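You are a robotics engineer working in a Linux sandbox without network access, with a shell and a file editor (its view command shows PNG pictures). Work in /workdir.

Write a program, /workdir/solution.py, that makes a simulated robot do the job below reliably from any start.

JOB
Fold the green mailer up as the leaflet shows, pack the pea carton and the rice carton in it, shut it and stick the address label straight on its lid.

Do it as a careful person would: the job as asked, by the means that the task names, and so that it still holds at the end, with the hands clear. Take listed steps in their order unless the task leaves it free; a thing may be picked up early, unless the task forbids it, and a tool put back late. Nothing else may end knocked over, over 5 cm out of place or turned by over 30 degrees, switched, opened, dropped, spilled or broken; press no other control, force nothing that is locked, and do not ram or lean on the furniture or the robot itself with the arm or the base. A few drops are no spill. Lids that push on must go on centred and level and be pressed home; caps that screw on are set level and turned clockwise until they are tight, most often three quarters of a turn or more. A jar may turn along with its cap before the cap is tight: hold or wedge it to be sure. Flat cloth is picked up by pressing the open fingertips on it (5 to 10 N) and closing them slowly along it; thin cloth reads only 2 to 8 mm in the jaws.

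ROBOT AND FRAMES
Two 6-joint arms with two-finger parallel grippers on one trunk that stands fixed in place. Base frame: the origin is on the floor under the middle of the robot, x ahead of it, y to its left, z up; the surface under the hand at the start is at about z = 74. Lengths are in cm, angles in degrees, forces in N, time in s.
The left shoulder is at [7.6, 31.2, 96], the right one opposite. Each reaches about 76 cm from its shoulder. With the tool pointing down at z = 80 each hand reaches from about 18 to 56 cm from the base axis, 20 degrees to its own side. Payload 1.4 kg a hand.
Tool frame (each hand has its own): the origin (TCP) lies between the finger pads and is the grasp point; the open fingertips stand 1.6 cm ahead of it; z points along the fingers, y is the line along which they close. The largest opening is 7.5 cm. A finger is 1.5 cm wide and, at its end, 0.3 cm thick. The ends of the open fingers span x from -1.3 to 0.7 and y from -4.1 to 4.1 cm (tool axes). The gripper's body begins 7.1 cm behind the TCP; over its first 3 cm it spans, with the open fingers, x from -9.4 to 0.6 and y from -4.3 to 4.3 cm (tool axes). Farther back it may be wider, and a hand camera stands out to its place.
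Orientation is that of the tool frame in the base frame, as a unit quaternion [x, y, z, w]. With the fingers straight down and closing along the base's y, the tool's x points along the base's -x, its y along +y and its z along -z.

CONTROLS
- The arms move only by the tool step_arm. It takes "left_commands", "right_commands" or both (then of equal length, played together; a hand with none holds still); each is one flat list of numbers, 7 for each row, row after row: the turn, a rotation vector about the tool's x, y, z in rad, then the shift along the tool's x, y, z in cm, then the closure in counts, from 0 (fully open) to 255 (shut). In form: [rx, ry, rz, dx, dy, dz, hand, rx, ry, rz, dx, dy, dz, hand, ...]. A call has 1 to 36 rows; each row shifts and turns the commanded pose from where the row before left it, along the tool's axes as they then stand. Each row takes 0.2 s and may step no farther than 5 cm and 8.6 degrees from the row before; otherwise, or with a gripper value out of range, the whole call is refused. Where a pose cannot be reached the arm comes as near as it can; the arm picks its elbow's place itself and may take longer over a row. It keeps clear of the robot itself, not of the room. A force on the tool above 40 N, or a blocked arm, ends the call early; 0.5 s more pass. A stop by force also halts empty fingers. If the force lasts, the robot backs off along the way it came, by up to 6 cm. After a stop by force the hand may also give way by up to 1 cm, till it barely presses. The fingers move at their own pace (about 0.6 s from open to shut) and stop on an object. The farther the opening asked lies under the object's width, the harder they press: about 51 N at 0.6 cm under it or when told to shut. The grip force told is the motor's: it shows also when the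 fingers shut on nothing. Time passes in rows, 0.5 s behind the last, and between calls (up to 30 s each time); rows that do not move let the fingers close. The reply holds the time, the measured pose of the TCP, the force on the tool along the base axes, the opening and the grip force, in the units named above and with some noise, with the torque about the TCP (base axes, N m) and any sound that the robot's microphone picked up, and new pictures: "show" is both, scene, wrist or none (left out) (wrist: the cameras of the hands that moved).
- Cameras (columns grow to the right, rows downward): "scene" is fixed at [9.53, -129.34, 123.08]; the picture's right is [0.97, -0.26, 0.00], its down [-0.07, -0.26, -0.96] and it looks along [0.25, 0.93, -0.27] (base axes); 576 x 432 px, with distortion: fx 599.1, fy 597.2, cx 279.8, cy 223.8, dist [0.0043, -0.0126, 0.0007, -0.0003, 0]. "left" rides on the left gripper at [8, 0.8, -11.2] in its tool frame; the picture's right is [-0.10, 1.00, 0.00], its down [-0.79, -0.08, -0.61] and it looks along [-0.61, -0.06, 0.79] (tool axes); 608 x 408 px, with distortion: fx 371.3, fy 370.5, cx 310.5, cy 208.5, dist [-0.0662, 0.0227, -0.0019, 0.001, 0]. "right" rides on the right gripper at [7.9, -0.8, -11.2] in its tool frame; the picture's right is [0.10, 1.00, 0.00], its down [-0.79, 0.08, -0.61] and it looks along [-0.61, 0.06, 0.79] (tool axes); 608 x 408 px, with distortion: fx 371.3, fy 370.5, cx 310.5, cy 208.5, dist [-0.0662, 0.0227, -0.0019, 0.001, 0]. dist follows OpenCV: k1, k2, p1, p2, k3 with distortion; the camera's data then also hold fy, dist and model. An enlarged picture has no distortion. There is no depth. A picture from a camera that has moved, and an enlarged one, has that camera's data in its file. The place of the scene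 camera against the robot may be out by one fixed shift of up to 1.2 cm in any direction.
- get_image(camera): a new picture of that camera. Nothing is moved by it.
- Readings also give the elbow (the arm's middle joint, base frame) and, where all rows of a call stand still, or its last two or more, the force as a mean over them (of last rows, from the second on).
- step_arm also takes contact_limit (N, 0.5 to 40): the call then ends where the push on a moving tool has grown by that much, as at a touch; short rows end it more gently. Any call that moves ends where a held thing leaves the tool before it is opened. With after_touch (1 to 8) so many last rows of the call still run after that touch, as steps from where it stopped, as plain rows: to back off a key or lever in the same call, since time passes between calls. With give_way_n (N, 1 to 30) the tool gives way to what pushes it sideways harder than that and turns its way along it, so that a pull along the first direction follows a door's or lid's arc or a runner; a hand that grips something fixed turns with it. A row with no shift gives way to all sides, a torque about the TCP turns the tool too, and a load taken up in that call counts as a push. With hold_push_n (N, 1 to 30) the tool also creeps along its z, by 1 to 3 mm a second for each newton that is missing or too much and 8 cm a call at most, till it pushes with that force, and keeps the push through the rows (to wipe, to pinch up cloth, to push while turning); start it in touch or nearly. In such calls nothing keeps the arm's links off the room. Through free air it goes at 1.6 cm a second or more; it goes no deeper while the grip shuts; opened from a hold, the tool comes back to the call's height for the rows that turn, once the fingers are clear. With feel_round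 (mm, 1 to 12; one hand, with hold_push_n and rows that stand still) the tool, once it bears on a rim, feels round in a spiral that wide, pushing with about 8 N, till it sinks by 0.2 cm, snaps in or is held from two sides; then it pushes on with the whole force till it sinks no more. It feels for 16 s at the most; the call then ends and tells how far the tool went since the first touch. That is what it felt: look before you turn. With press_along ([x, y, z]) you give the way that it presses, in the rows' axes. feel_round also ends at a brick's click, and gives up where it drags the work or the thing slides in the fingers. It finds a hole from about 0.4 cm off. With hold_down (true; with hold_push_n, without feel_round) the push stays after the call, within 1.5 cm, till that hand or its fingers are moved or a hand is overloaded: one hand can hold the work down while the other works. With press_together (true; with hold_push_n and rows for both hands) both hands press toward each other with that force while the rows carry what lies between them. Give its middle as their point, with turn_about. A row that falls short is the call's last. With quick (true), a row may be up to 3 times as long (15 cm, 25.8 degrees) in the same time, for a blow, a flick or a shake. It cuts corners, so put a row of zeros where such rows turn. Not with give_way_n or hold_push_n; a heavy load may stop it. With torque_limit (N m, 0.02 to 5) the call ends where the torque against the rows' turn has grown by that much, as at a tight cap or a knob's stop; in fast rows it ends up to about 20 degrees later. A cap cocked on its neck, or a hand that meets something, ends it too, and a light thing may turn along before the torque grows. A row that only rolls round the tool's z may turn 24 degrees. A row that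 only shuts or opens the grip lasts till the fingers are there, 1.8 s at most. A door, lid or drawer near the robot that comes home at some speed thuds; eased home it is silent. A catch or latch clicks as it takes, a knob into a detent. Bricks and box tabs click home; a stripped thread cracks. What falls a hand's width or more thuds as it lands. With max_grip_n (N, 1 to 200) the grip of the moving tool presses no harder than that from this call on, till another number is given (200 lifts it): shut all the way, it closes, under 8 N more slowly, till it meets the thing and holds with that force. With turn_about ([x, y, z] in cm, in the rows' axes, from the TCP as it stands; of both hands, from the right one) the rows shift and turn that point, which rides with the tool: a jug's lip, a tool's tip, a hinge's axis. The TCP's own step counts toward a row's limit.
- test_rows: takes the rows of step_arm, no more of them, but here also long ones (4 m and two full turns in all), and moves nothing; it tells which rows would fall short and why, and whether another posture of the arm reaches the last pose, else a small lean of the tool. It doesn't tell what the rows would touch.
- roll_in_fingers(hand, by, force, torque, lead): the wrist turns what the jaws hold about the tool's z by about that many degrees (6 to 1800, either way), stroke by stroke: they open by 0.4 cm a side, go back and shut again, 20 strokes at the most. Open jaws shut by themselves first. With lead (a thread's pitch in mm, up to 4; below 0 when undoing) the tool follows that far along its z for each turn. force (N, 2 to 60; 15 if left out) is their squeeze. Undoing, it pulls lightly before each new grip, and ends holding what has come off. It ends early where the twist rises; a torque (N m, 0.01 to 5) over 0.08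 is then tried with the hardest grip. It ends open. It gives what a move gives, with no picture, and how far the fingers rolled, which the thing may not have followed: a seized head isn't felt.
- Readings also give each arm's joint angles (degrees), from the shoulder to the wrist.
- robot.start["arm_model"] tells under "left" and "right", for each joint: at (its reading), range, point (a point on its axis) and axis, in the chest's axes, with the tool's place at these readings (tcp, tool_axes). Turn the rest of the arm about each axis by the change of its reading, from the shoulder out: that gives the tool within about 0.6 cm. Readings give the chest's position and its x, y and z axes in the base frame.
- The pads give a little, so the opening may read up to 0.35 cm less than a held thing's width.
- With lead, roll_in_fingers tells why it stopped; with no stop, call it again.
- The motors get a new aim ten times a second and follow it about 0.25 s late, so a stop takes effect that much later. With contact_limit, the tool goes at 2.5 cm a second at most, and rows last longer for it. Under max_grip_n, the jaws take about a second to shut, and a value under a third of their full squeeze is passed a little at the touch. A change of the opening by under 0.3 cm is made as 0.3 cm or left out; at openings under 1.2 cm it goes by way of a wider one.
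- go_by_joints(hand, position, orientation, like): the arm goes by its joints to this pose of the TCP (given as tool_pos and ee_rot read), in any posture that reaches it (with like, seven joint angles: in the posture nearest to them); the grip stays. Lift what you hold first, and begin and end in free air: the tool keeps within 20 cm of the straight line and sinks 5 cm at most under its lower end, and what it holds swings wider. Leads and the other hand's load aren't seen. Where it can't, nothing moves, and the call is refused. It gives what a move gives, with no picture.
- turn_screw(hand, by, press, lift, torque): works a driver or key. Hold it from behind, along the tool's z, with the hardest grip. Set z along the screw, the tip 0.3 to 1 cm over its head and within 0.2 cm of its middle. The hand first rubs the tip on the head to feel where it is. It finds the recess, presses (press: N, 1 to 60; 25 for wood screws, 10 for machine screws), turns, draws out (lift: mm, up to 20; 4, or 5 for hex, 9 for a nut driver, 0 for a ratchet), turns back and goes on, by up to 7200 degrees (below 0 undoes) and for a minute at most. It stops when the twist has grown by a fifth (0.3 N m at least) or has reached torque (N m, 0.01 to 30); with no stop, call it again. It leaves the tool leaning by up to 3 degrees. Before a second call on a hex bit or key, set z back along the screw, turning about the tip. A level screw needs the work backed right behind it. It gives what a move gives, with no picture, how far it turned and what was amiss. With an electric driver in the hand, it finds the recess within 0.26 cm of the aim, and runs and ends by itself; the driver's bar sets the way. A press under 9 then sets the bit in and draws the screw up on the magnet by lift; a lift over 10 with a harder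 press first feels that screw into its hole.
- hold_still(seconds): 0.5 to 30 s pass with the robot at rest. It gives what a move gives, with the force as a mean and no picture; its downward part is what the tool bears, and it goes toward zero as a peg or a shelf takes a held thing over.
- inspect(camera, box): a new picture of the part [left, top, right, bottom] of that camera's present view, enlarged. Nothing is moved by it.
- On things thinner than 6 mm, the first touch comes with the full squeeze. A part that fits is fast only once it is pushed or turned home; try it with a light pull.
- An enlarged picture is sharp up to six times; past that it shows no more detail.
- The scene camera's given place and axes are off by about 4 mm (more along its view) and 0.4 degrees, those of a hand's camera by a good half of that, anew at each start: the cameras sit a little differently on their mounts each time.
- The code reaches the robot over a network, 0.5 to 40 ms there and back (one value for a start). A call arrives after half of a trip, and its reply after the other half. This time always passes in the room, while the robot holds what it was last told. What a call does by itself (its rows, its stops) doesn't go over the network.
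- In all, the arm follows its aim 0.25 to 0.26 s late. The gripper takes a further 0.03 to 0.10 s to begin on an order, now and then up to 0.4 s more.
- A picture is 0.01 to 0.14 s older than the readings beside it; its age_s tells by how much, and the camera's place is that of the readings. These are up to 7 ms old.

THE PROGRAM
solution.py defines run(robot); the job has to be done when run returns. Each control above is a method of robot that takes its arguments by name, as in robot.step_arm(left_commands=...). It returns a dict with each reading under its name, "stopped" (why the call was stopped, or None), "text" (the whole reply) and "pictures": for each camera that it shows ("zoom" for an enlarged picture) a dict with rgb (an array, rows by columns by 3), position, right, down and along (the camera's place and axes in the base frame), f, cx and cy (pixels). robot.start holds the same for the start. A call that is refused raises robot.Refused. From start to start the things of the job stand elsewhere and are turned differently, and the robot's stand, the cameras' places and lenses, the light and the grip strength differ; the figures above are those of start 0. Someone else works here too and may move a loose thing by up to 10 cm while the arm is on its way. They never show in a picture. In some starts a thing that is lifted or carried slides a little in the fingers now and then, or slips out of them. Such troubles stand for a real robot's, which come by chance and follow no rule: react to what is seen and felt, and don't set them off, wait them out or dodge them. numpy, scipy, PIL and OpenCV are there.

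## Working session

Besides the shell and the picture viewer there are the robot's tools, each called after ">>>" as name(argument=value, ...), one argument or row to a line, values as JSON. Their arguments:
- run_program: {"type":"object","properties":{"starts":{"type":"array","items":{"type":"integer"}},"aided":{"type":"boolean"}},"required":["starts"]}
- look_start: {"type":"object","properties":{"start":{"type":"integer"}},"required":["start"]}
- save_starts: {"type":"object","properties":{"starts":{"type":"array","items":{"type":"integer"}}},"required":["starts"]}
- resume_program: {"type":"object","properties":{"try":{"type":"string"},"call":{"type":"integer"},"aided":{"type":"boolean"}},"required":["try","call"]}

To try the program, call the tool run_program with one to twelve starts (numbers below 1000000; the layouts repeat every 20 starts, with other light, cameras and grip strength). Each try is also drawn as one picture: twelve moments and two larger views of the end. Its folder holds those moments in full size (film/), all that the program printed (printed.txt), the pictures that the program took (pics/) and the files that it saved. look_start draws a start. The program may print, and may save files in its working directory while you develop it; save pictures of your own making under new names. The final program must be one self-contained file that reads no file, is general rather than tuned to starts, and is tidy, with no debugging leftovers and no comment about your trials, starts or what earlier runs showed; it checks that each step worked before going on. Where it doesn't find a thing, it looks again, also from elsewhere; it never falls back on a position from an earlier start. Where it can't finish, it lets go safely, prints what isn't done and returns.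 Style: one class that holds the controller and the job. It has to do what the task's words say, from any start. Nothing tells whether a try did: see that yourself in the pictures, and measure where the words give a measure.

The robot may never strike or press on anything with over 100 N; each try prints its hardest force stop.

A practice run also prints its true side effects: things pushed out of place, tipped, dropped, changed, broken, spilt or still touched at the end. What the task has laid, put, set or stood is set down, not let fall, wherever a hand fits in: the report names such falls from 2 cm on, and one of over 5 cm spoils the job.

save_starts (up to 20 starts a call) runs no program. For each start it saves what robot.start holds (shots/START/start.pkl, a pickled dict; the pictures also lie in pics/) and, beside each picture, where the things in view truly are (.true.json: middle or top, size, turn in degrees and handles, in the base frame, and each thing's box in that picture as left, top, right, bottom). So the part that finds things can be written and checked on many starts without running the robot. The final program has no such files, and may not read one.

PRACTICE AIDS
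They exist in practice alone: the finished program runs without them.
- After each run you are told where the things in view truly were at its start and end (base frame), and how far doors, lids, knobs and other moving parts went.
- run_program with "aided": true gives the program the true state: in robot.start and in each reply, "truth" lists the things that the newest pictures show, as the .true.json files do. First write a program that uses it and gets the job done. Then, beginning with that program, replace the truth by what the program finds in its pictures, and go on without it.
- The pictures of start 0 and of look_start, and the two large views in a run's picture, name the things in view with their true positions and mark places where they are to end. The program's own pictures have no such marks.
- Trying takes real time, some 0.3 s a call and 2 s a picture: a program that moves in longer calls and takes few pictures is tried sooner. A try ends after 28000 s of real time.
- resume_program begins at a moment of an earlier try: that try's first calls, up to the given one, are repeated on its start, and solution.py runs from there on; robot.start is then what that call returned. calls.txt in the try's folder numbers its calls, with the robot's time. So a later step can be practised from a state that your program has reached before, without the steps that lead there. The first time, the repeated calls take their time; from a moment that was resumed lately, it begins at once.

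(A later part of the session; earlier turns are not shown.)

>>> run_program(
  starts=[100,109,113,117,114,102],
  aided=true,
)

```text
start 100: the program ran to its end; ended at 161 s after 112 calls; force stops 1, the hardest at 40 N; side effects: none; picture: runs/069_start100/film.png
truly, at the start (base frame, cm): green mailer middle [42.0, -0.3, 74.1], turned -75.0 degrees; pea carton middle [38.1, 30.7, 76.3], turned -78.0 degrees; green mailer inside top [42.4, -0.2, 74.3], turned -75.0 degrees; rice carton middle [49.0, 32.3, 76.3], turned -85.0 degrees; address label middle [36.8, -44.4, 82.4], turned -67.0 degrees; green mailer right front ear middle [36.9, -14.8, 74.1], turned to -0.0 degrees (shut 90.0, open 0.0); green mailer front wall middle [33.5, -2.6, 74.1], turned to 0.0 degrees (shut 90.0, open 0.0); green mailer left front ear middle [30.3, 9.7, 74.1], turned to -0.0 degrees (shut 90.0, open 0.0); green mailer left inner wall middle [37.0, 18.0, 74.1], turned to 0.0 degrees (shut 90.0, open 0.0); green mailer left wall top middle [37.8, 15.2, 74.1], turned to 0.0 degrees (shut 90.0, open 0.0); green mailer left outer wall middle [38.6, 12.3, 74.1], turned to 0.0 degrees (shut 90.0, open 0.0); green mailer right outer wall middle [45.4, -12.8, 74.1], turned to 0.0 degrees (shut 90.0, open 0.0); green mailer right wall top middle [46.2, -15.7, 74.1], turned to 0.0 degrees (shut 90.0, open 0.0); green mailer right inner wall middle [46.9, -18.5, 74.1], turned to 0.0 degrees (shut 90.0, open 0.0); green mailer left back ear middle [47.0, 14.3, 74.1], turned to 0.0 degrees (shut 90.0, open 0.0); parcel goods board middle [43.6, 31.5, 75.9], turned -81.0 degrees
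truly, at the end (base frame, cm): green mailer middle [40.9, -2.2, 77.9], turned -89.0 degrees; pea carton middle [38.1, 30.7, 76.3], turned -78.0 degrees; green mailer inside top [41.4, -2.2, 77.7], turned -89.0 degrees; rice carton middle [49.0, 32.3, 76.3], turned -85.0 degrees; address label middle [36.8, -44.4, 82.4], turned -67.0 degrees; green mailer right front ear middle [36.6, -14.3, 84.6], turned to -40.9 degrees (shut 90.0, open 0.0); green mailer left front ear middle [36.1, 9.8, 84.6], turned to -41.0 degrees (shut 90.0, open 0.0); green mailer left inner wall middle [40.5, 16.7, 77.9], turned to 0.2 degrees (shut 90.0, open 0.0); green mailer left wall top middle [40.6, 13.8, 77.9], turned to -0.1 degrees (shut 90.0, open 0.0); green mailer right inner wall middle [41.4, -21.1, 77.9], turned to 0.2 degrees (shut 90.0, open 0.0); green mailer right wall top middle [41.3, -18.2, 77.9], turned to -0.2 degrees (shut 90.0, open 0.0); green mailer left outer wall middle [40.7, 10.8, 77.9], turned to 0.1 degrees (shut 90.0, open 0.0); green mailer right outer wall middle [41.2, -15.2, 77.9], turned to 0.6 degrees (shut 90.0, open 0.0); green mailer front wall middle [37.7, -2.2, 83.5], turned to 94.8 degrees (shut 90.0, open 0.0); green mailer left back ear middle [48.1, 10.7, 74.2], turned to 0.1 degrees (shut 90.0, open 0.0); green mailer right back ear middle [48.7, -14.7, 74.2], turned to 0.2 degrees (shut 90.0, open 0.0)
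truly, parts that move: green mailer right front ear turns from 90 (shut) to 0 (open) degrees: -0 at the start, -73 to 0.1 on the way, -40.9 at the end; green mailer front wall turns from 90 (shut) to 0 (open) degrees: 0 at the start, 0 to 159.1 on the way, 94.8 at the end; green mailer left front ear turns from 90 (shut) to 0 (open) degrees: -0 at the start, -73 to -0 on the way, -41 at the end; green mailer left inner wall turns from 90 (shut) to 0 (open) degrees: 0 at the start, 0 to 0.3 on the way, 0.2 at the end; green mailer left wall top turns from 90 (shut) to 0 (open) degrees: 0 at the start, -0.2 to 0 on the way, -0.1 at the end; green mailer left outer wall turns from 90 (shut) to 0 (open) degrees: 0 at the start, 0 to 0.5 on the way, 0.1 at the end; green mailer right outer wall turns from 90 (shut) to 0 (open) degrees: 0 at the start, 0 to 1.1 on the way, 0.6 at the end; green mailer right wall top turns from 90 (shut) to 0 (open) degrees: 0 at the start, -0.2 to 0 on the way, -0.2 at the end
Not finished: the back wall does not stand (the mailer is not to be seen); the steps after that are not done.

start 109: the program ran to its end; ended at 30 s after 35 calls; force stops 0; side effects: none; picture: runs/069_start109/film.png
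truly, at the start (base frame, cm): green mailer middle [36.7, -9.1, 74.1], turned -88.0 degrees; pea carton middle [38.0, 37.3, 76.3], turned 162.0 degrees; green mailer inside top [37.1, -9.1, 74.3], turned -88.0 degrees; rice carton middle [34.1, 27.0, 76.3], turned 155.0 degrees; address label middle [34.0, -52.8, 82.4], turned -65.0 degrees; green mailer left inner wall middle [36.0, 9.8, 74.1], turned to 0.0 degrees (shut 90.0, open 0.0); green mailer left wall top middle [36.1, 6.9, 74.1], turned to 0.0 degrees (shut 90.0, open 0.0); green mailer left front ear middle [27.6, 3.3, 74.1], turned to -0.0 degrees (shut 90.0, open 0.0); green mailer left outer wall middle [36.2, 3.9, 74.1], turned to 0.0 degrees (shut 90.0, open 0.0); green mailer left back ear middle [44.9, 3.9, 74.1], turned to 0.0 degrees (shut 90.0, open 0.0); parcel goods board middle [36.1, 32.2, 75.9], turned 159.0 degrees; green mailer front wall middle [27.9, -9.4, 74.1], turned to 0.0 degrees (shut 90.0, open 0.0); green mailer right front ear middle [28.4, -22.1, 74.1], turned to -0.0 degrees (shut 90.0, open 0.0); green mailer right outer wall middle [37.1, -22.1, 74.1], turned to 0.0 degrees (shut 90.0, open 0.0); green mailer right wall top middle [37.2, -25.1, 74.1], turned to 0.0 degrees (shut 90.0, open 0.0); green mailer right inner wall middle [37.3, -28.0, 74.1], turned to 0.0 degrees (shut 90.0, open 0.0)
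truly, at the end (base frame, cm): green mailer middle [36.7, -9.1, 74.1], turned -88.0 degrees; pea carton middle [38.0, 37.3, 76.3], turned 162.0 degrees; green mailer inside top [37.1, -9.1, 74.3], turned -88.0 degrees; rice carton middle [34.1, 27.0, 76.3], turned 155.0 degrees; address label middle [34.0, -52.8, 82.4], turned -65.0 degrees; green mailer left inner wall middle [36.0, 9.8, 74.1], turned to 0.0 degrees (shut 90.0, open 0.0); green mailer left wall top middle [36.1, 6.9, 74.1], turned to 0.0 degrees (shut 90.0, open 0.0); green mailer right inner wall middle [37.3, -28.0, 74.1], turned to 0.0 degrees (shut 90.0, open 0.0); green mailer right wall top middle [37.2, -25.1, 74.1], turned to 0.0 degrees (shut 90.0, open 0.0); green mailer left outer wall middle [36.2, 3.9, 74.1], turned to 0.0 degrees (shut 90.0, open 0.0); green mailer right outer wall middle [37.1, -22.1, 74.1], turned to 0.0 degrees (shut 90.0, open 0.0); green mailer right front ear middle [28.4, -22.1, 74.1], turned to -0.0 degrees (shut 90.0, open 0.0); green mailer left front ear middle [27.6, 3.3, 74.1], turned to -0.0 degrees (shut 90.0, open 0.0); green mailer left back ear middle [44.9, 3.9, 74.1], turned to 0.0 degrees (shut 90.0, open 0.0); green mailer right back ear middle [45.7, -21.5, 74.1], turned to 0.0 degrees (shut 90.0, open 0.0); label feeder middle [37.3, -51.3, 78.6], turned -65.0 degrees
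truly, parts that move: green mailer left inner wall turns from 90 (shut) to 0 (open) degrees: 0 at the start, 0 to 0 on the way, 0 at the end; green mailer left wall top turns from 90 (shut) to 0 (open) degrees: 0 at the start, 0 to 0 on the way, 0 at the end; green mailer left front ear turns from 90 (shut) to 0 (open) degrees: -0 at the start, -0 to -0 on the way, -0 at the end; green mailer left outer wall turns from 90 (shut) to 0 (open) degrees: 0 at the start, 0 to 0 on the way, 0 at the end; green mailer left back ear turns from 90 (shut) to 0 (open) degrees: 0 at the start, 0 to 0 on the way, 0 at the end; green mailer front wall turns from 90 (shut) to 0 (open) degrees: 0 at the start, 0 to 0 on the way, 0 at the end; green mailer right front ear turns from 90 (shut) to 0 (open) degrees: -0 at the start, -0 to -0 on the way, -0 at the end; green mailer right outer wall turns from 90 (shut) to 0 (open) degrees: 0 at the start, 0 to 0 on the way, 0 at the end
Not finished: the things of the job are not found (stopped in row 6 (left hand): the arm was blocked (forearm on something outside); the commanded pose is now the measured one); the steps after that are not done.

start 113: the program ran to its end; ended at 104 s after 99 calls; force stops 1, the hardest at 40 N; side effects: none; picture: runs/069_start113/film.png
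truly, at the start (base frame, cm): green mailer middle [43.7, -0.7, 74.1], turned -87.0 degrees; pea carton middle [46.2, 50.0, 76.3], turned 139.0 degrees; green mailer inside top [44.1, -0.7, 74.3], turned -87.0 degrees; rice carton middle [38.6, 42.1, 76.3], turned 132.0 degrees; address label middle [36.0, -38.4, 82.4], turned -79.0 degrees; green mailer right front ear middle [35.6, -13.8, 74.1], turned to -0.0 degrees (shut 90.0, open 0.0); green mailer front wall middle [34.9, -1.1, 74.1], turned to 0.0 degrees (shut 90.0, open 0.0); green mailer left front ear middle [34.4, 11.6, 74.1], turned to -0.0 degrees (shut 90.0, open 0.0); green mailer left inner wall middle [42.8, 18.2, 74.1], turned to 0.0 degrees (shut 90.0, open 0.0); green mailer right outer wall middle [44.3, -13.7, 74.1], turned to 0.0 degrees (shut 90.0, open 0.0); green mailer left wall top middle [42.9, 15.3, 74.1], turned to 0.0 degrees (shut 90.0, open 0.0); green mailer right wall top middle [44.4, -16.7, 74.1], turned to 0.0 degrees (shut 90.0, open 0.0); green mailer left outer wall middle [43.1, 12.3, 74.1], turned to 0.0 degrees (shut 90.0, open 0.0); green mailer right inner wall middle [44.5, -19.6, 74.1], turned to 0.0 degrees (shut 90.0, open 0.0); green mailer right back ear middle [52.9, -13.0, 74.1], turned to 0.0 degrees (shut 90.0, open 0.0); green mailer left back ear middle [51.8, 12.4, 74.1], turned to 0.0 degrees (shut 90.0, open 0.0)
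truly, at the end (base frame, cm): green mailer middle [43.6, -0.7, 74.1], turned -87.0 degrees; pea carton middle [46.2, 50.0, 76.3], turned 139.0 degrees; green mailer inside top [44.0, -0.7, 74.3], turned -87.0 degrees; rice carton middle [38.6, 42.1, 76.3], turned 132.0 degrees; address label middle [36.0, -38.4, 82.4], turned -79.0 degrees; mailer leaflet middle [81.2, 6.4, 87.3], turned -80.0 degrees; green mailer left lid wing middle [60.6, 11.4, 74.2], turned to 0.0 degrees (shut 90.0, open 0.0); green mailer lid middle [61.0, 0.2, 74.2], turned to -0.0 degrees (shut 90.0, open 0.0); green mailer tuck flap middle [69.3, 0.7, 74.2], turned to 0.0 degrees (shut 90.0, open 0.0); green mailer left back ear middle [51.6, 12.5, 74.2], turned to 0.0 degrees (shut 90.0, open 0.0); green mailer back wall middle [52.4, -0.2, 74.2], turned to 0.0 degrees (shut 90.0, open 0.0); green mailer left front ear middle [34.2, 11.6, 74.2], turned to 0.0 degrees (shut 90.0, open 0.0); green mailer left outer wall middle [42.9, 12.3, 74.2], turned to 0.0 degrees (shut 90.0, open 0.0); green mailer left wall top middle [42.7, 15.3, 74.2], turned to -0.0 degrees (shut 90.0, open 0.0); green mailer right lid wing middle [61.8, -10.9, 74.2], turned to 0.0 degrees (shut 90.0, open 0.0); green mailer left inner wall middle [42.6, 18.2, 74.2], turned to -0.0 degrees (shut 90.0, open 0.0)
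truly, parts that move: green mailer right front ear turns from 90 (shut) to 0 (open) degrees: -0 at the start, -0 to -0 on the way, 0 at the end; green mailer front wall turns from 90 (shut) to 0 (open) degrees: 0 at the start, 0 to 0 on the way, 0 at the end; green mailer left front ear turns from 90 (shut) to 0 (open) degrees: -0 at the start, -0 to -0 on the way, 0 at the end; green mailer left inner wall turns from 90 (shut) to 0 (open) degrees: 0 at the start, 0 to 0 on the way, -0 at the end; green mailer right outer wall turns from 90 (shut) to 0 (open) degrees: 0 at the start, 0 to 0 on the way, 0 at the end; green mailer left wall top turns from 90 (shut) to 0 (open) degrees: 0 at the start, 0 to 0 on the way, -0 at the end; green mailer right wall top turns from 90 (shut) to 0 (open) degrees: 0 at the start, 0 to 0 on the way, 0 at the end; green mailer left outer wall turns from 90 (shut) to 0 (open) degrees: 0 at the start, 0 to 0 on the way, 0 at the end
FAILED place_blank 0 58
FAILED place_blank 1 79
Not finished: the blank does not lie ready (stopped in row 3 (left hand): the arm was blocked (arm near the other arm); the commanded pose is now the measured one); the steps after that are not done.

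start 117: the program ran to its end; ended at 31 s after 35 calls; force stops 0; side effects: none; picture: runs/069_start117/film.png
truly, at the start (base frame, cm): green mailer middle [38.5, -10.5, 74.1], turned -77.0 degrees; pea carton middle [37.9, 25.3, 76.3], turned -81.0 degrees; green mailer inside top [38.9, -10.4, 74.3], turned -77.0 degrees; rice carton middle [48.9, 26.4, 76.3], turned -88.0 degrees; address label middle [38.2, -43.4, 82.4], turned -81.0 degrees; green mailer front wall middle [29.9, -12.4, 74.1], turned to 0.0 degrees (shut 90.0, open 0.0); green mailer left inner wall middle [34.2, 8.0, 74.1], turned to 0.0 degrees (shut 90.0, open 0.0); green mailer left wall top middle [34.9, 5.1, 74.1], turned to 0.0 degrees (shut 90.0, open 0.0); green mailer left outer wall middle [35.6, 2.2, 74.1], turned to 0.0 degrees (shut 90.0, open 0.0); green mailer right front ear middle [32.9, -24.8, 74.1], turned to -0.0 degrees (shut 90.0, open 0.0); green mailer left front ear middle [27.2, 0.0, 74.1], turned to -0.0 degrees (shut 90.0, open 0.0); green mailer left back ear middle [44.1, 3.9, 74.1], turned to 0.0 degrees (shut 90.0, open 0.0); green mailer right outer wall middle [41.4, -23.1, 74.1], turned to 0.0 degrees (shut 90.0, open 0.0); green mailer right wall top middle [42.1, -26.0, 74.1], turned to 0.0 degrees (shut 90.0, open 0.0); green mailer back wall middle [47.1, -8.5, 74.1], turned to -0.0 degrees (shut 90.0, open 0.0); green mailer right inner wall middle [42.7, -28.9, 74.1], turned to 0.0 degrees (shut 90.0, open 0.0)
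truly, at the end (base frame, cm): green mailer middle [38.5, -10.5, 74.1], turned -77.0 degrees; pea carton middle [37.9, 25.3, 76.3], turned -81.0 degrees; green mailer inside top [38.9, -10.4, 74.3], turned -77.0 degrees; rice carton middle [48.9, 26.4, 76.3], turned -88.0 degrees; address label middle [38.2, -43.4, 82.4], turned -81.0 degrees; green mailer left inner wall middle [34.2, 8.0, 74.1], turned to 0.0 degrees (shut 90.0, open 0.0); green mailer left wall top middle [34.9, 5.1, 74.1], turned to 0.0 degrees (shut 90.0, open 0.0); green mailer left outer wall middle [35.6, 2.2, 74.1], turned to 0.0 degrees (shut 90.0, open 0.0); green mailer right inner wall middle [42.7, -28.9, 74.1], turned to 0.0 degrees (shut 90.0, open 0.0); green mailer right wall top middle [42.1, -26.0, 74.1], turned to 0.0 degrees (shut 90.0, open 0.0); label feeder middle [41.8, -42.8, 78.6], turned -81.0 degrees; green mailer right outer wall middle [41.4, -23.1, 74.1], turned to 0.0 degrees (shut 90.0, open 0.0); green mailer right front ear middle [32.9, -24.8, 74.1], turned to -0.0 degrees (shut 90.0, open 0.0); green mailer left front ear middle [27.2, 0.0, 74.1], turned to -0.0 degrees (shut 90.0, open 0.0); green mailer left back ear middle [44.1, 3.9, 74.1], turned to 0.0 degrees (shut 90.0, open 0.0); green mailer right back ear middle [49.8, -20.9, 74.1], turned to 0.0 degrees (shut 90.0, open 0.0)
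truly, parts that move: green mailer front wall turns from 90 (shut) to 0 (open) degrees: 0 at the start, 0 to 0 on the way, 0 at the end; green mailer left inner wall turns from 90 (shut) to 0 (open) degrees: 0 at the start, 0 to 0 on the way, 0 at the end; green mailer left wall top turns from 90 (shut) to 0 (open) degrees: 0 at the start, 0 to 0 on the way, 0 at the end; green mailer left outer wall turns from 90 (shut) to 0 (open) degrees: 0 at the start, 0 to 0 on the way, 0 at the end; green mailer right front ear turns from 90 (shut) to 0 (open) degrees: -0 at the start, -0 to -0 on the way, -0 at the end; green mailer left front ear turns from 90 (shut) to 0 (open) degrees: -0 at the start, -0 to -0 on the way, -0 at the end; green mailer left back ear turns from 90 (shut) to 0 (open) degrees: 0 at the start, 0 to 0 on the way, 0 at the end; green mailer right outer wall turns from 90 (shut) to 0 (open) degrees: 0 at the start, 0 to 0 on the way, 0 at the end
Not finished: the things of the job are not found (stopped in row 7 (left hand): the arm was blocked (forearm on something outside); the commanded pose is now the measured one); the steps after that are not done.

start 114: the program ran to its end; ended at 204 s after 138 calls; force stops 3, the hardest at 40 N; side effects: none; picture: runs/069_start114/film.png
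truly, at the start (base frame, cm): green mailer middle [36.1, 15.1, 74.1], turned -122.0 degrees; pea carton middle [40.0, 56.7, 76.3], turned 157.0 degrees; green mailer inside top [36.4, 14.9, 74.3], turned -122.0 degrees; rice carton middle [35.1, 46.8, 76.3], turned 150.0 degrees; address label middle [31.7, -35.3, 82.4], turned -71.0 degrees; label feeder middle [35.2, -34.1, 78.6], turned -71.0 degrees; parcel label board middle [39.8, -32.5, 75.9], turned -71.0 degrees; green mailer left front ear middle [35.4, 30.5, 74.1], turned to -0.0 degrees (shut 90.0, open 0.0); green mailer front wall middle [28.6, 19.8, 74.1], turned to 0.0 degrees (shut 90.0, open 0.0); green mailer left outer wall middle [42.9, 26.2, 74.1], turned to 0.0 degrees (shut 90.0, open 0.0); green mailer left wall top middle [44.5, 28.7, 74.1], turned to 0.0 degrees (shut 90.0, open 0.0); green mailer left inner wall middle [46.1, 31.2, 74.1], turned to 0.0 degrees (shut 90.0, open 0.0); green mailer right front ear middle [22.0, 9.0, 74.1], turned to -0.0 degrees (shut 90.0, open 0.0); parcel goods board middle [37.5, 51.7, 75.9], turned 154.0 degrees; green mailer left back ear middle [50.1, 21.3, 74.1], turned to 0.0 degrees (shut 90.0, open 0.0); green mailer right outer wall middle [29.2, 4.1, 74.1], turned to 0.0 degrees (shut 90.0, open 0.0)
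truly, at the end (base frame, cm): green mailer middle [38.6, 4.8, 75.0], turned -89.0 degrees; pea carton middle [40.0, 56.7, 76.3], turned 157.0 degrees; green mailer inside top [39.0, 4.8, 75.1], turned -89.0 degrees; rice carton middle [35.1, 46.8, 76.3], turned 150.0 degrees; address label middle [31.7, -35.3, 82.4], turned -71.0 degrees; green mailer right front ear middle [31.4, -7.3, 78.7], turned to -42.3 degrees (shut 90.0, open 0.0); green mailer left front ear middle [31.1, 16.7, 78.7], turned to -42.3 degrees (shut 90.0, open 0.0); green mailer right inner wall middle [38.8, -14.1, 75.0], turned to 0.2 degrees (shut 90.0, open 0.0); green mailer right wall top middle [38.8, -11.2, 75.0], turned to -0.2 degrees (shut 90.0, open 0.0); green mailer left inner wall middle [38.3, 23.7, 75.0], turned to 0.3 degrees (shut 90.0, open 0.0); green mailer left wall top middle [38.4, 20.8, 75.0], turned to -0.3 degrees (shut 90.0, open 0.0); green mailer right outer wall middle [38.7, -8.2, 75.0], turned to 0.1 degrees (shut 90.0, open 0.0); green mailer left outer wall middle [38.4, 17.8, 75.0], turned to 0.1 degrees (shut 90.0, open 0.0); green mailer right back ear middle [47.3, -7.8, 74.2], turned to 0.1 degrees (shut 90.0, open 0.0); green mailer left back ear middle [47.0, 17.6, 74.2], turned to 0.2 degrees (shut 90.0, open 0.0); green mailer front wall middle [33.1, 4.8, 78.4], turned to 95.2 degrees (shut 90.0, open 0.0)
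truly, parts that move: green mailer left front ear turns from 90 (shut) to 0 (open) degrees: -0 at the start, -74.8 to -0 on the way, -42.3 at the end; green mailer front wall turns from 90 (shut) to 0 (open) degrees: 0 at the start, 0 to 159.7 on the way, 95.2 at the end; green mailer left outer wall turns from 90 (shut) to 0 (open) degrees: 0 at the start, 0 to 0.6 on the way, 0.1 at the end; green mailer left wall top turns from 90 (shut) to 0 (open) degrees: 0 at the start, -0.3 to 0 on the way, -0.3 at the end; green mailer left inner wall turns from 90 (shut) to 0 (open) degrees: 0 at the start, 0 to 0.3 on the way, 0.3 at the end; green mailer right front ear turns from 90 (shut) to 0 (open) degrees: -0 at the start, -74.8 to -0 on the way, -42.3 at the end; green mailer left back ear turns from 90 (shut) to 0 (open) degrees: 0 at the start, 0 to 0.2 on the way, 0.2 at the end; green mailer right outer wall turns from 90 (shut) to 0 (open) degrees: 0 at the start, 0 to 0.6 on the way, 0.1 at the end
FAILED raise_front 0 73
FAILED fold_back 0 120
FAILED fold_back 1 136
Not finished: the back wall does not stand (the step failed each time); the steps after that are not done.

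start 102: the program ran to its end; ended at 232 s after 170 calls; force stops 1, the hardest at 40 N; side effects: none; picture: runs/069_start102/film.png
truly, at the start (base frame, cm): green mailer middle [48.4, -8.8, 74.1], turned -129.0 degrees; pea carton middle [51.5, 21.0, 76.3], turned -82.0 degrees; green mailer inside top [48.7, -9.1, 74.3], turned -129.0 degrees; rice carton middle [62.4, 22.0, 76.3], turned -89.0 degrees; address label middle [46.7, -54.3, 82.4], turned -76.0 degrees; green mailer right front ear middle [33.6, -13.2, 74.1], turned to -0.0 degrees (shut 90.0, open 0.0); green mailer right wall top middle [38.2, -21.2, 74.1], turned to 0.0 degrees (shut 90.0, open 0.0); green mailer right inner wall middle [36.4, -23.5, 74.1], turned to 0.0 degrees (shut 90.0, open 0.0); green mailer right outer wall middle [40.1, -18.9, 74.1], turned to 0.0 degrees (shut 90.0, open 0.0); green mailer front wall middle [41.6, -3.3, 74.1], turned to 0.0 degrees (shut 90.0, open 0.0); green mailer right back ear middle [47.0, -24.2, 74.1], turned to 0.0 degrees (shut 90.0, open 0.0); green mailer back wall middle [55.2, -14.4, 74.1], turned to -0.0 degrees (shut 90.0, open 0.0); green mailer right lid wing middle [55.0, -28.6, 74.1], turned to 0.0 degrees (shut 90.0, open 0.0); green mailer left front ear middle [49.7, 6.5, 74.1], turned to -0.0 degrees (shut 90.0, open 0.0); green mailer left outer wall middle [56.6, 1.2, 74.1], turned to 0.0 degrees (shut 90.0, open 0.0); green mailer lid middle [61.9, -19.9, 74.1], turned to 0.0 degrees (shut 90.0, open 0.0)
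truly, at the end (base frame, cm): green mailer middle [49.5, -9.4, 74.2], turned -113.0 degrees; pea carton middle [51.5, 21.0, 76.3], turned -82.0 degrees; green mailer inside top [49.8, -9.5, 74.3], turned -113.0 degrees; rice carton middle [62.4, 22.1, 76.3], turned -89.0 degrees; address label middle [46.7, -54.3, 82.4], turned -76.0 degrees; green mailer right front ear middle [37.3, -17.9, 76.1], turned to 0.0 degrees (shut 90.0, open 0.0); green mailer right inner wall middle [41.9, -26.7, 74.2], turned to 0.2 degrees (shut 90.0, open 0.0); green mailer right wall top middle [43.1, -24.0, 74.2], turned to -0.2 degrees (shut 90.0, open 0.0); green mailer left front ear middle [47.4, 5.4, 76.1], turned to -1.3 degrees (shut 90.0, open 0.0); green mailer right outer wall middle [44.3, -21.3, 74.2], turned to 0.4 degrees (shut 90.0, open 0.0); green mailer left inner wall middle [57.0, 8.0, 74.3], turned to 1.2 degrees (shut 90.0, open 0.0); green mailer left wall top middle [55.8, 5.3, 74.2], turned to 1.1 degrees (shut 90.0, open 0.0); green mailer left outer wall middle [54.6, 2.6, 74.2], turned to 0.4 degrees (shut 90.0, open 0.0); green mailer right back ear middle [52.0, -24.3, 75.5], turned to 0.1 degrees (shut 90.0, open 0.0); green mailer left back ear middle [62.1, -1.0, 75.5], turned to 0.1 degrees (shut 90.0, open 0.0); parcel goods board middle [57.0, 21.5, 75.9], turned -85.0 degrees
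truly, parts that move: green mailer right front ear turns from 90 (shut) to 0 (open) degrees: -0 at the start, -0 to -0 on the way, 0 at the end; green mailer right wall top turns from 90 (shut) to 0 (open) degrees: 0 at the start, -0.3 to 0 on the way, -0.2 at the end; green mailer right inner wall turns from 90 (shut) to 0 (open) degrees: 0 at the start, 0 to 0.3 on the way, 0.2 at the end; green mailer right outer wall turns from 90 (shut) to 0 (open) degrees: 0 at the start, -0.1 to 0.5 on the way, 0.4 at the end; green mailer front wall turns from 90 (shut) to 0 (open) degrees: 0 at the start, -0.1 to 85.7 on the way, 51.6 at the end; green mailer right back ear turns from 90 (shut) to 0 (open) degrees: 0 at the start, 0 to 0.1 on the way, 0.1 at the end; green mailer back wall turns from 90 (shut) to 0 (open) degrees: -0 at the start, -0 to 69.3 on the way, 30.9 at the end; green mailer right lid wing turns from 90 (shut) to 0 (open) degrees: 0 at the start, 0 to 0.6 on the way, 0.6 at the end
FAILED place_blank 0 52
FAILED place_blank 1 82
FAILED place_blank 2 108
FAILED fold_front 0 153
FAILED fold_front 1 168
Not finished: the front wall does not stand (the step failed each time); the steps after that are not done.
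```

```bash
cd /workdir/runs; for s in 100 109 113 117 114 102; do echo "== $s"; grep -E "LOOK|CAL|EDGE|THING|STEP|DONE|FAILED|RAISED| sd" 069_start$s/log.txt | head -13 | cut -c1-260; done
```

```text
== 100
[6] LOOK True err 0.87 0.10 -0.1  || true  | 42.0 -0.3 15
[10] LOOK True err 0.96 0.37 0.1  || true  | 42.0 -0.3 15
[14] LOOK True err 1.03 0.21 0.1  || true  | 42.0 -0.3 15
[18] LOOK True err 1.04 0.08 0.2  || true  | 42.0 -0.3 15
[22] LOOK True err 1.08 0.16 0.3  || true  | 42.0 -0.3 15
[26] LOOK True err 1.02 0.08 0.4  || true  | 42.0 -0.3 15
[28] EDGE 25.5
[30] THING pea err [ 0.92  0.5  -0.13] 0.3 true [38.1, 30.7, 76.3] -78.0 0 {}
[32] THING rice err [ 0.71  0.9  -0.09] -1.0 true [49.0, 32.3, 76.3] -85.0 0 {}
[34] THING label err [0.97 0.39 0.06] 0.1 true [36.8, -44.4, 82.4] -67.0 0 {}
[34] CAL [ 0.02  0.63 -0.78 -1.15  1.77  0.93 -0.    0.15 -0.08 -0.07  0.07 -0.06  0.28 -1.39  1.18 -4.43 -0.48 -0.47 -0.25  0.04 -0.   -0.11 -0.17 -0.01  2.1  -0.02  0.24 -0.04  0.14  0.36 -0.02] 
 sd [0.3  0.51 0.73 0.48 0.16 0.39 0.09 0.1  0.14 0.14 0.14 0.24 0.3  0.49 0.71 0.49 0.17 0.38 0.09 0.09 0.14 0.14 0.14 0.24 0.44 0.21 0.21 0.05 0.04 0.25 0.17]
[34] STEP 0 place_blank 0 t 26.2 real 36
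== 109
[6] LOOK True err 0.78 0.03 -0.3  || true  | 36.7 -9.1 2
[10] LOOK True err 0.88 0.01 -0.3  || true  | 36.7 -9.1 2
[14] LOOK True err 0.91 -0.09 -0.3  || true  | 36.7 -9.1 2
[18] LOOK True err 0.95 -0.11 -0.4  || true  | 36.7 -9.1 2
[22] LOOK True err 0.91 -0.13 -0.4  || true  | 36.7 -9.1 2
[26] LOOK True err 0.95 -0.10 -0.5  || true  | 36.7 -9.1 2
[28] EDGE 20.5
[30] THING pea None [38.0, 37.3, 76.3]
== 113
[6] LOOK True err 8.23 4.30 -123.5  || true  | 43.7 -0.7 3
[10] LOOK True err 8.98 3.76 -123.5  || true  | 43.7 -0.7 3
[14] LOOK True err 8.60 4.04 -124.6  || true  | 43.7 -0.7 3
[18] LOOK True err 7.03 5.66 -114.1  || true  | 43.7 -0.7 3
[22] LOOK True err 8.25 4.60 -113.3  || true  | 43.7 -0.7 3
[26] LOOK True err 7.17 1.95 -113.3  || true  | 43.7 -0.7 3
[28] EDGE 24.5
[30] THING pea None [46.2, 50.0, 76.3]
[32] THING pea err [0.84 0.35 0.01] 0.9 true [46.2, 50.0, 76.3] 139.0 0 {}
[34] THING rice err [1.13 0.18 0.01] 0.2 true [38.6, 42.1, 76.3] 132.0 0 {}
[36] THING label err [-0.18  0.27  0.01] -4.1 true [36.0, -38.4, 82.4] -79.0 0 {}
[36] CAL [0. 0. 0. 0. 0. 0. 0. 0. 0. 0. 0. 0. 0. 0. 0. 0. 0. 0. 0. 0. 0. 0. 0. 0. 0. 0. 0. 0. 0. 0. 0.] 
 sd [0.6  1.3  1.8  2.2  2.   2.   0.2  0.2  0.2  0.25 0.25 0.25 0.6  1.3  1.8  2.2  2.   2.   0.2  0.2  0.2  0.25 0.25 0.25 1.   1.   1.   0.4  0.4  0.4  0.2 ]
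== 117
[6] LOOK True err -0.58 0.73 -0.5  || true  | 38.5 -10.5 13
[10] LOOK True err -0.91 0.14 -0.8  || true  | 38.5 -10.5 13
[14] LOOK True err -0.92 0.04 -0.9  || true  | 38.5 -10.5 13
[18] LOOK True err -1.12 0.06 -1.0  || true  | 38.5 -10.5 13
[22] LOOK True err -1.20 -0.13 -1.1  || true  | 38.5 -10.5 13
[26] LOOK True err -1.05 -0.06 -1.3  || true  | 38.5 -10.5 13
[28] EDGE 23.75
[30] THING pea None [37.9, 25.3, 76.3]
== 114
[6] LOOK True err -0.39 -0.13 -0.3  || true  | 36.1 15.1 -32
[10] LOOK True err -0.70 0.09 -0.1  || true  | 36.1 15.1 -32
[14] LOOK True err -0.76 -0.02 -0.1  || true  | 36.1 15.1 -32
[18] LOOK True err -0.57 -0.07 0.0  || true  | 36.1 15.1 -32
[22] LOOK True err -0.55 0.00 0.0  || true  | 36.1 15.1 -32
[26] LOOK True err -0.49 -0.09 0.1  || true  | 36.1 15.1 -32
[28] EDGE 19.25
[30] THING pea err [-0.38  0.44 -0.21] -0.3 true [40.0, 56.7, 76.3] 157.0 0 {}
[32] THING rice err [-0.48  0.23  0.13] -0.3 true [35.1, 46.8, 76.3] 150.0 0 {}
[34] THING label err [-0.51 -0.74  0.04] -0.0 true [31.7, -35.3, 82.4] -71.0 0 {}
[34] CAL [ 0.68 -0.27  0.7   0.7   2.06  2.69 -0.02  0.1   0.14 -0.11 -0.01 -0.08  0.41  0.3  -0.19  0.99  0.65 -3.92 -0.13 -0.03 -0.13  0.04 -0.06 -0.05  0.26 -0.03  0.31 -0.42  0.21 -0.01  0.04] 
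 sd [0.34 0.51 0.7  0.51 0.18 0.4  0.1  0.1  0.15 0.14 0.15 0.24 0.29 0.5  0.75 0.53 0.18 0.39 0.09 0.11 0.15 0.14 0.14 0.24 0.59 0.54 0.55 0.09 0.12 0.2  0.18]
[34] STEP 0 place_blank 0 t 27.0 real 43
== 102
[6] LOOK True err 0.10 -0.27 -0.7  || true  | 48.4 -8.8 -39
[10] LOOK True err -0.32 -0.67 -0.8  || true  | 48.4 -8.8 -39
[14] LOOK True err -0.17 -0.48 -0.9  || true  | 48.4 -8.8 -39
[18] LOOK True err -0.34 -0.30 -1.1  || true  | 48.4 -8.8 -39
[22] LOOK True err -0.38 -0.53 -1.1  || true  | 48.4 -8.8 -39
[26] LOOK True err -0.28 -0.33 -1.3  || true  | 48.4 -8.8 -39
[28] EDGE 34.625
[30] THING pea err [-21.69   3.8   -0.  ] -8.8 true [51.5, 21.0, 76.3] -82.0 0 {}
[32] THING rice None [62.4, 22.0, 76.3]
[34] THING rice err [-0.32 -1.1  -0.1 ] -1.9 true [62.4, 22.0, 76.3] -89.0 0 {}
[36] THING label None [46.7, -54.3, 82.4]
[38] THING label err [-1.95 -1.55 -0.06] -0.6 true [46.7, -54.3, 82.4] -76.0 0 {}
[38] CAL [ 0.68 -3.12  3.87 -4.51 -1.35  0.75  0.21 -0.05 -0.07 -0.1   0.19  0.01 -1.46  2.42 -2.08  4.24 -1.57  0.97  0.26 -0.11  0.07  0.03  0.08  0.05 -1.6   1.13  0.2  -0.41 -0.24 -1.03 -0.06] 
```

```bash
cd /workdir/runs; tail -12 069_start109/log.txt | cut -c1-250; tail -3 069_start109/calls.txt | cut -c1-400; ls 069_start109
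```

```text
[18] LOOK True err 0.95 -0.11 -0.4  || true  | 36.7 -9.1 2
[19]   survey.both L[  1.1 -19.   13.2] d[ 0.1 -0.   0.2] F[-3  0 -1] w7.50 a0 R[  1.1 -19.   12.7] d[ 0.1 -0.  -0.3] F[-4  2  0] w7.50 a0
[22] LOOK True err 0.91 -0.13 -0.4  || true  | 36.7 -9.1 2
[23]   survey.both L[ -7.1 -19.   21.3] d[-0.1 -0.   0.3] F[-3 -4 -4] w7.50 a1 R[ -6.8 -18.8  20.9] d[ 0.2  0.2 -0.1] F[-1 -1 -2] w7.50 a1
[26] LOOK True err 0.95 -0.10 -0.5  || true  | 36.7 -9.1 2
[28] EDGE 20.5
[29]   look_down_at L[ 0.1 -7.1 21. ] d[ 0.1 -0.1  0. ] F[0 2 0] w7.50 a1
[30] THING pea None [38.0, 37.3, 76.3]
[31]   look_down_at L[-12.1  -6.   22.7] d[0. 0. 0.] F[-3 -1  2] w7.50 a0 stopped in row 6 (left hand): the arm was blocked (forearm on something outside); the commanded pose is now th
[32]   retreat L[-11.1  -4.8  27.7] d[ 0.8  0.8 -0.5] F[-1  0 -2] w7.50 a15 R[-85.9   2.7  26.4] d[-0.  -0.1 -0. ] F[-1  2 -3] w7.50 a1
[33]   park.both L[ -1.7 -19.6  18.6] d[ 1.3 -0.6 -0.4] F[-3 -3 -2] w7.50 a2 R[ -3.1 -19.2  19. ] d[-0.1 -0.2 -0. ] F[0 1 2] w7.50 a0
[35] END 30.4
33 28.9 s step_arm
34 29.6 s go_by_joints
35 30.4 s go_by_joints
calls.txt
film
film.png
log.txt
pics
printed.txt
rec.pkl
solution.py
```

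View /workdir/runs/069_start109/film.png

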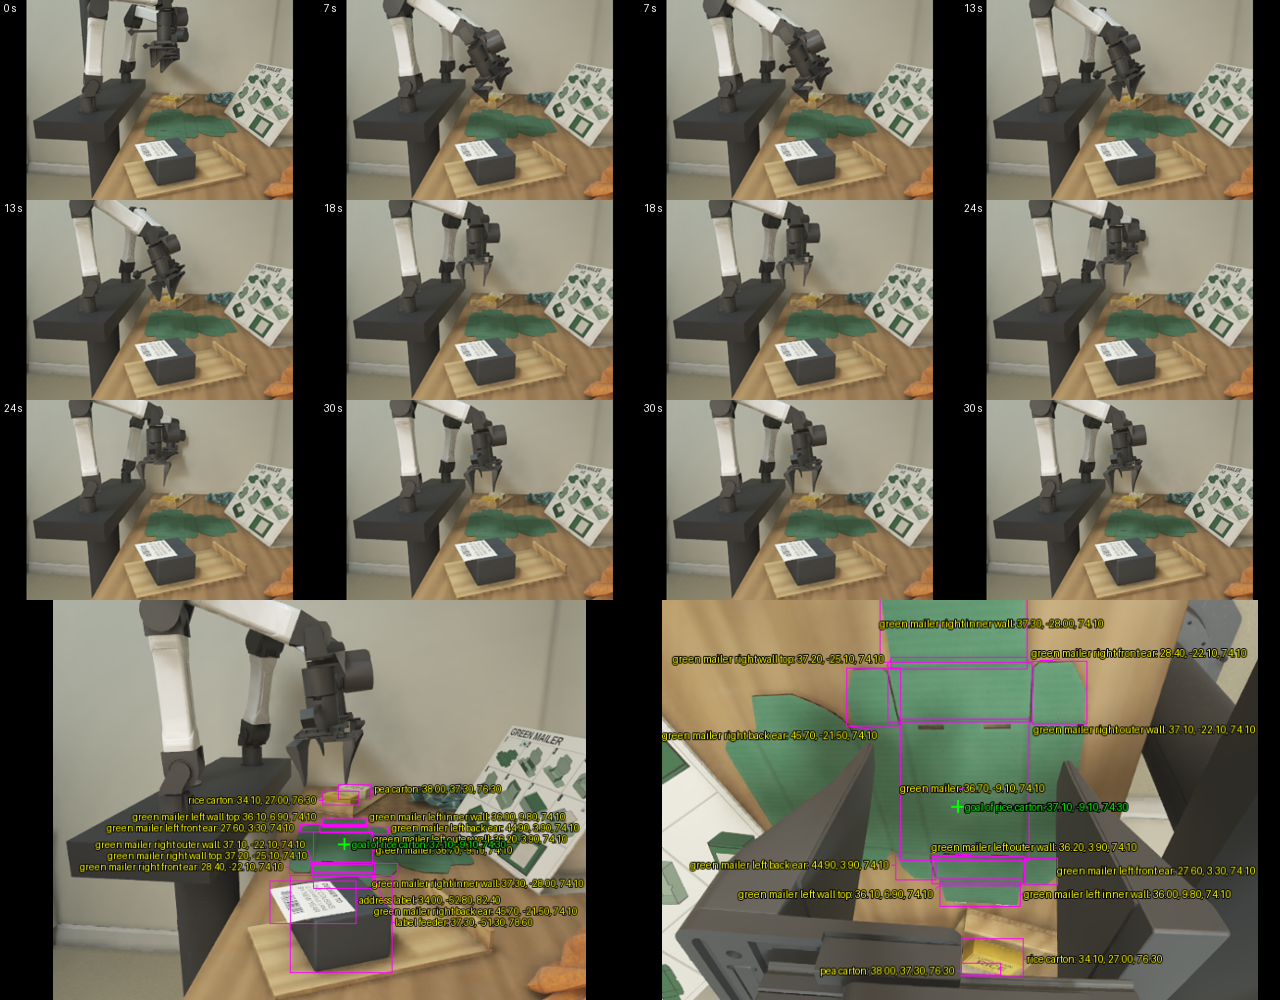

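```bash
cd /workdir/runs; for s in 109 117; do grep look_down 069_start$s/log.txt | cut -c1-200; done; ls 069_start109/pics | tail -5
```

```text
[29]   look_down_at L[ 0.1 -7.1 21. ] d[ 0.1 -0.1  0. ] F[0 2 0] w7.50 a1
[31]   look_down_at L[-12.1  -6.   22.7] d[0. 0. 0.] F[-3 -1  2] w7.50 a0 stopped in row 6 (left hand): the arm was blocked (forearm on something outside); the commanded pose is now th
[29]   look_down_at L[ 0.3 -7.1 21.1] d[ 0.3 -0.1  0.1] F[-2 -6 -3] w7.49 a1
[31]   look_down_at L[-11.4  -8.6  23.4] d[0. 0. 0.] F[1 3 2] w7.49 a0 stopped in row 7 (left hand): the arm was blocked (forearm on something outside); the commanded pose is now th
030_left.png
031_right.json
031_right.png
033_left.json
033_left.png
```

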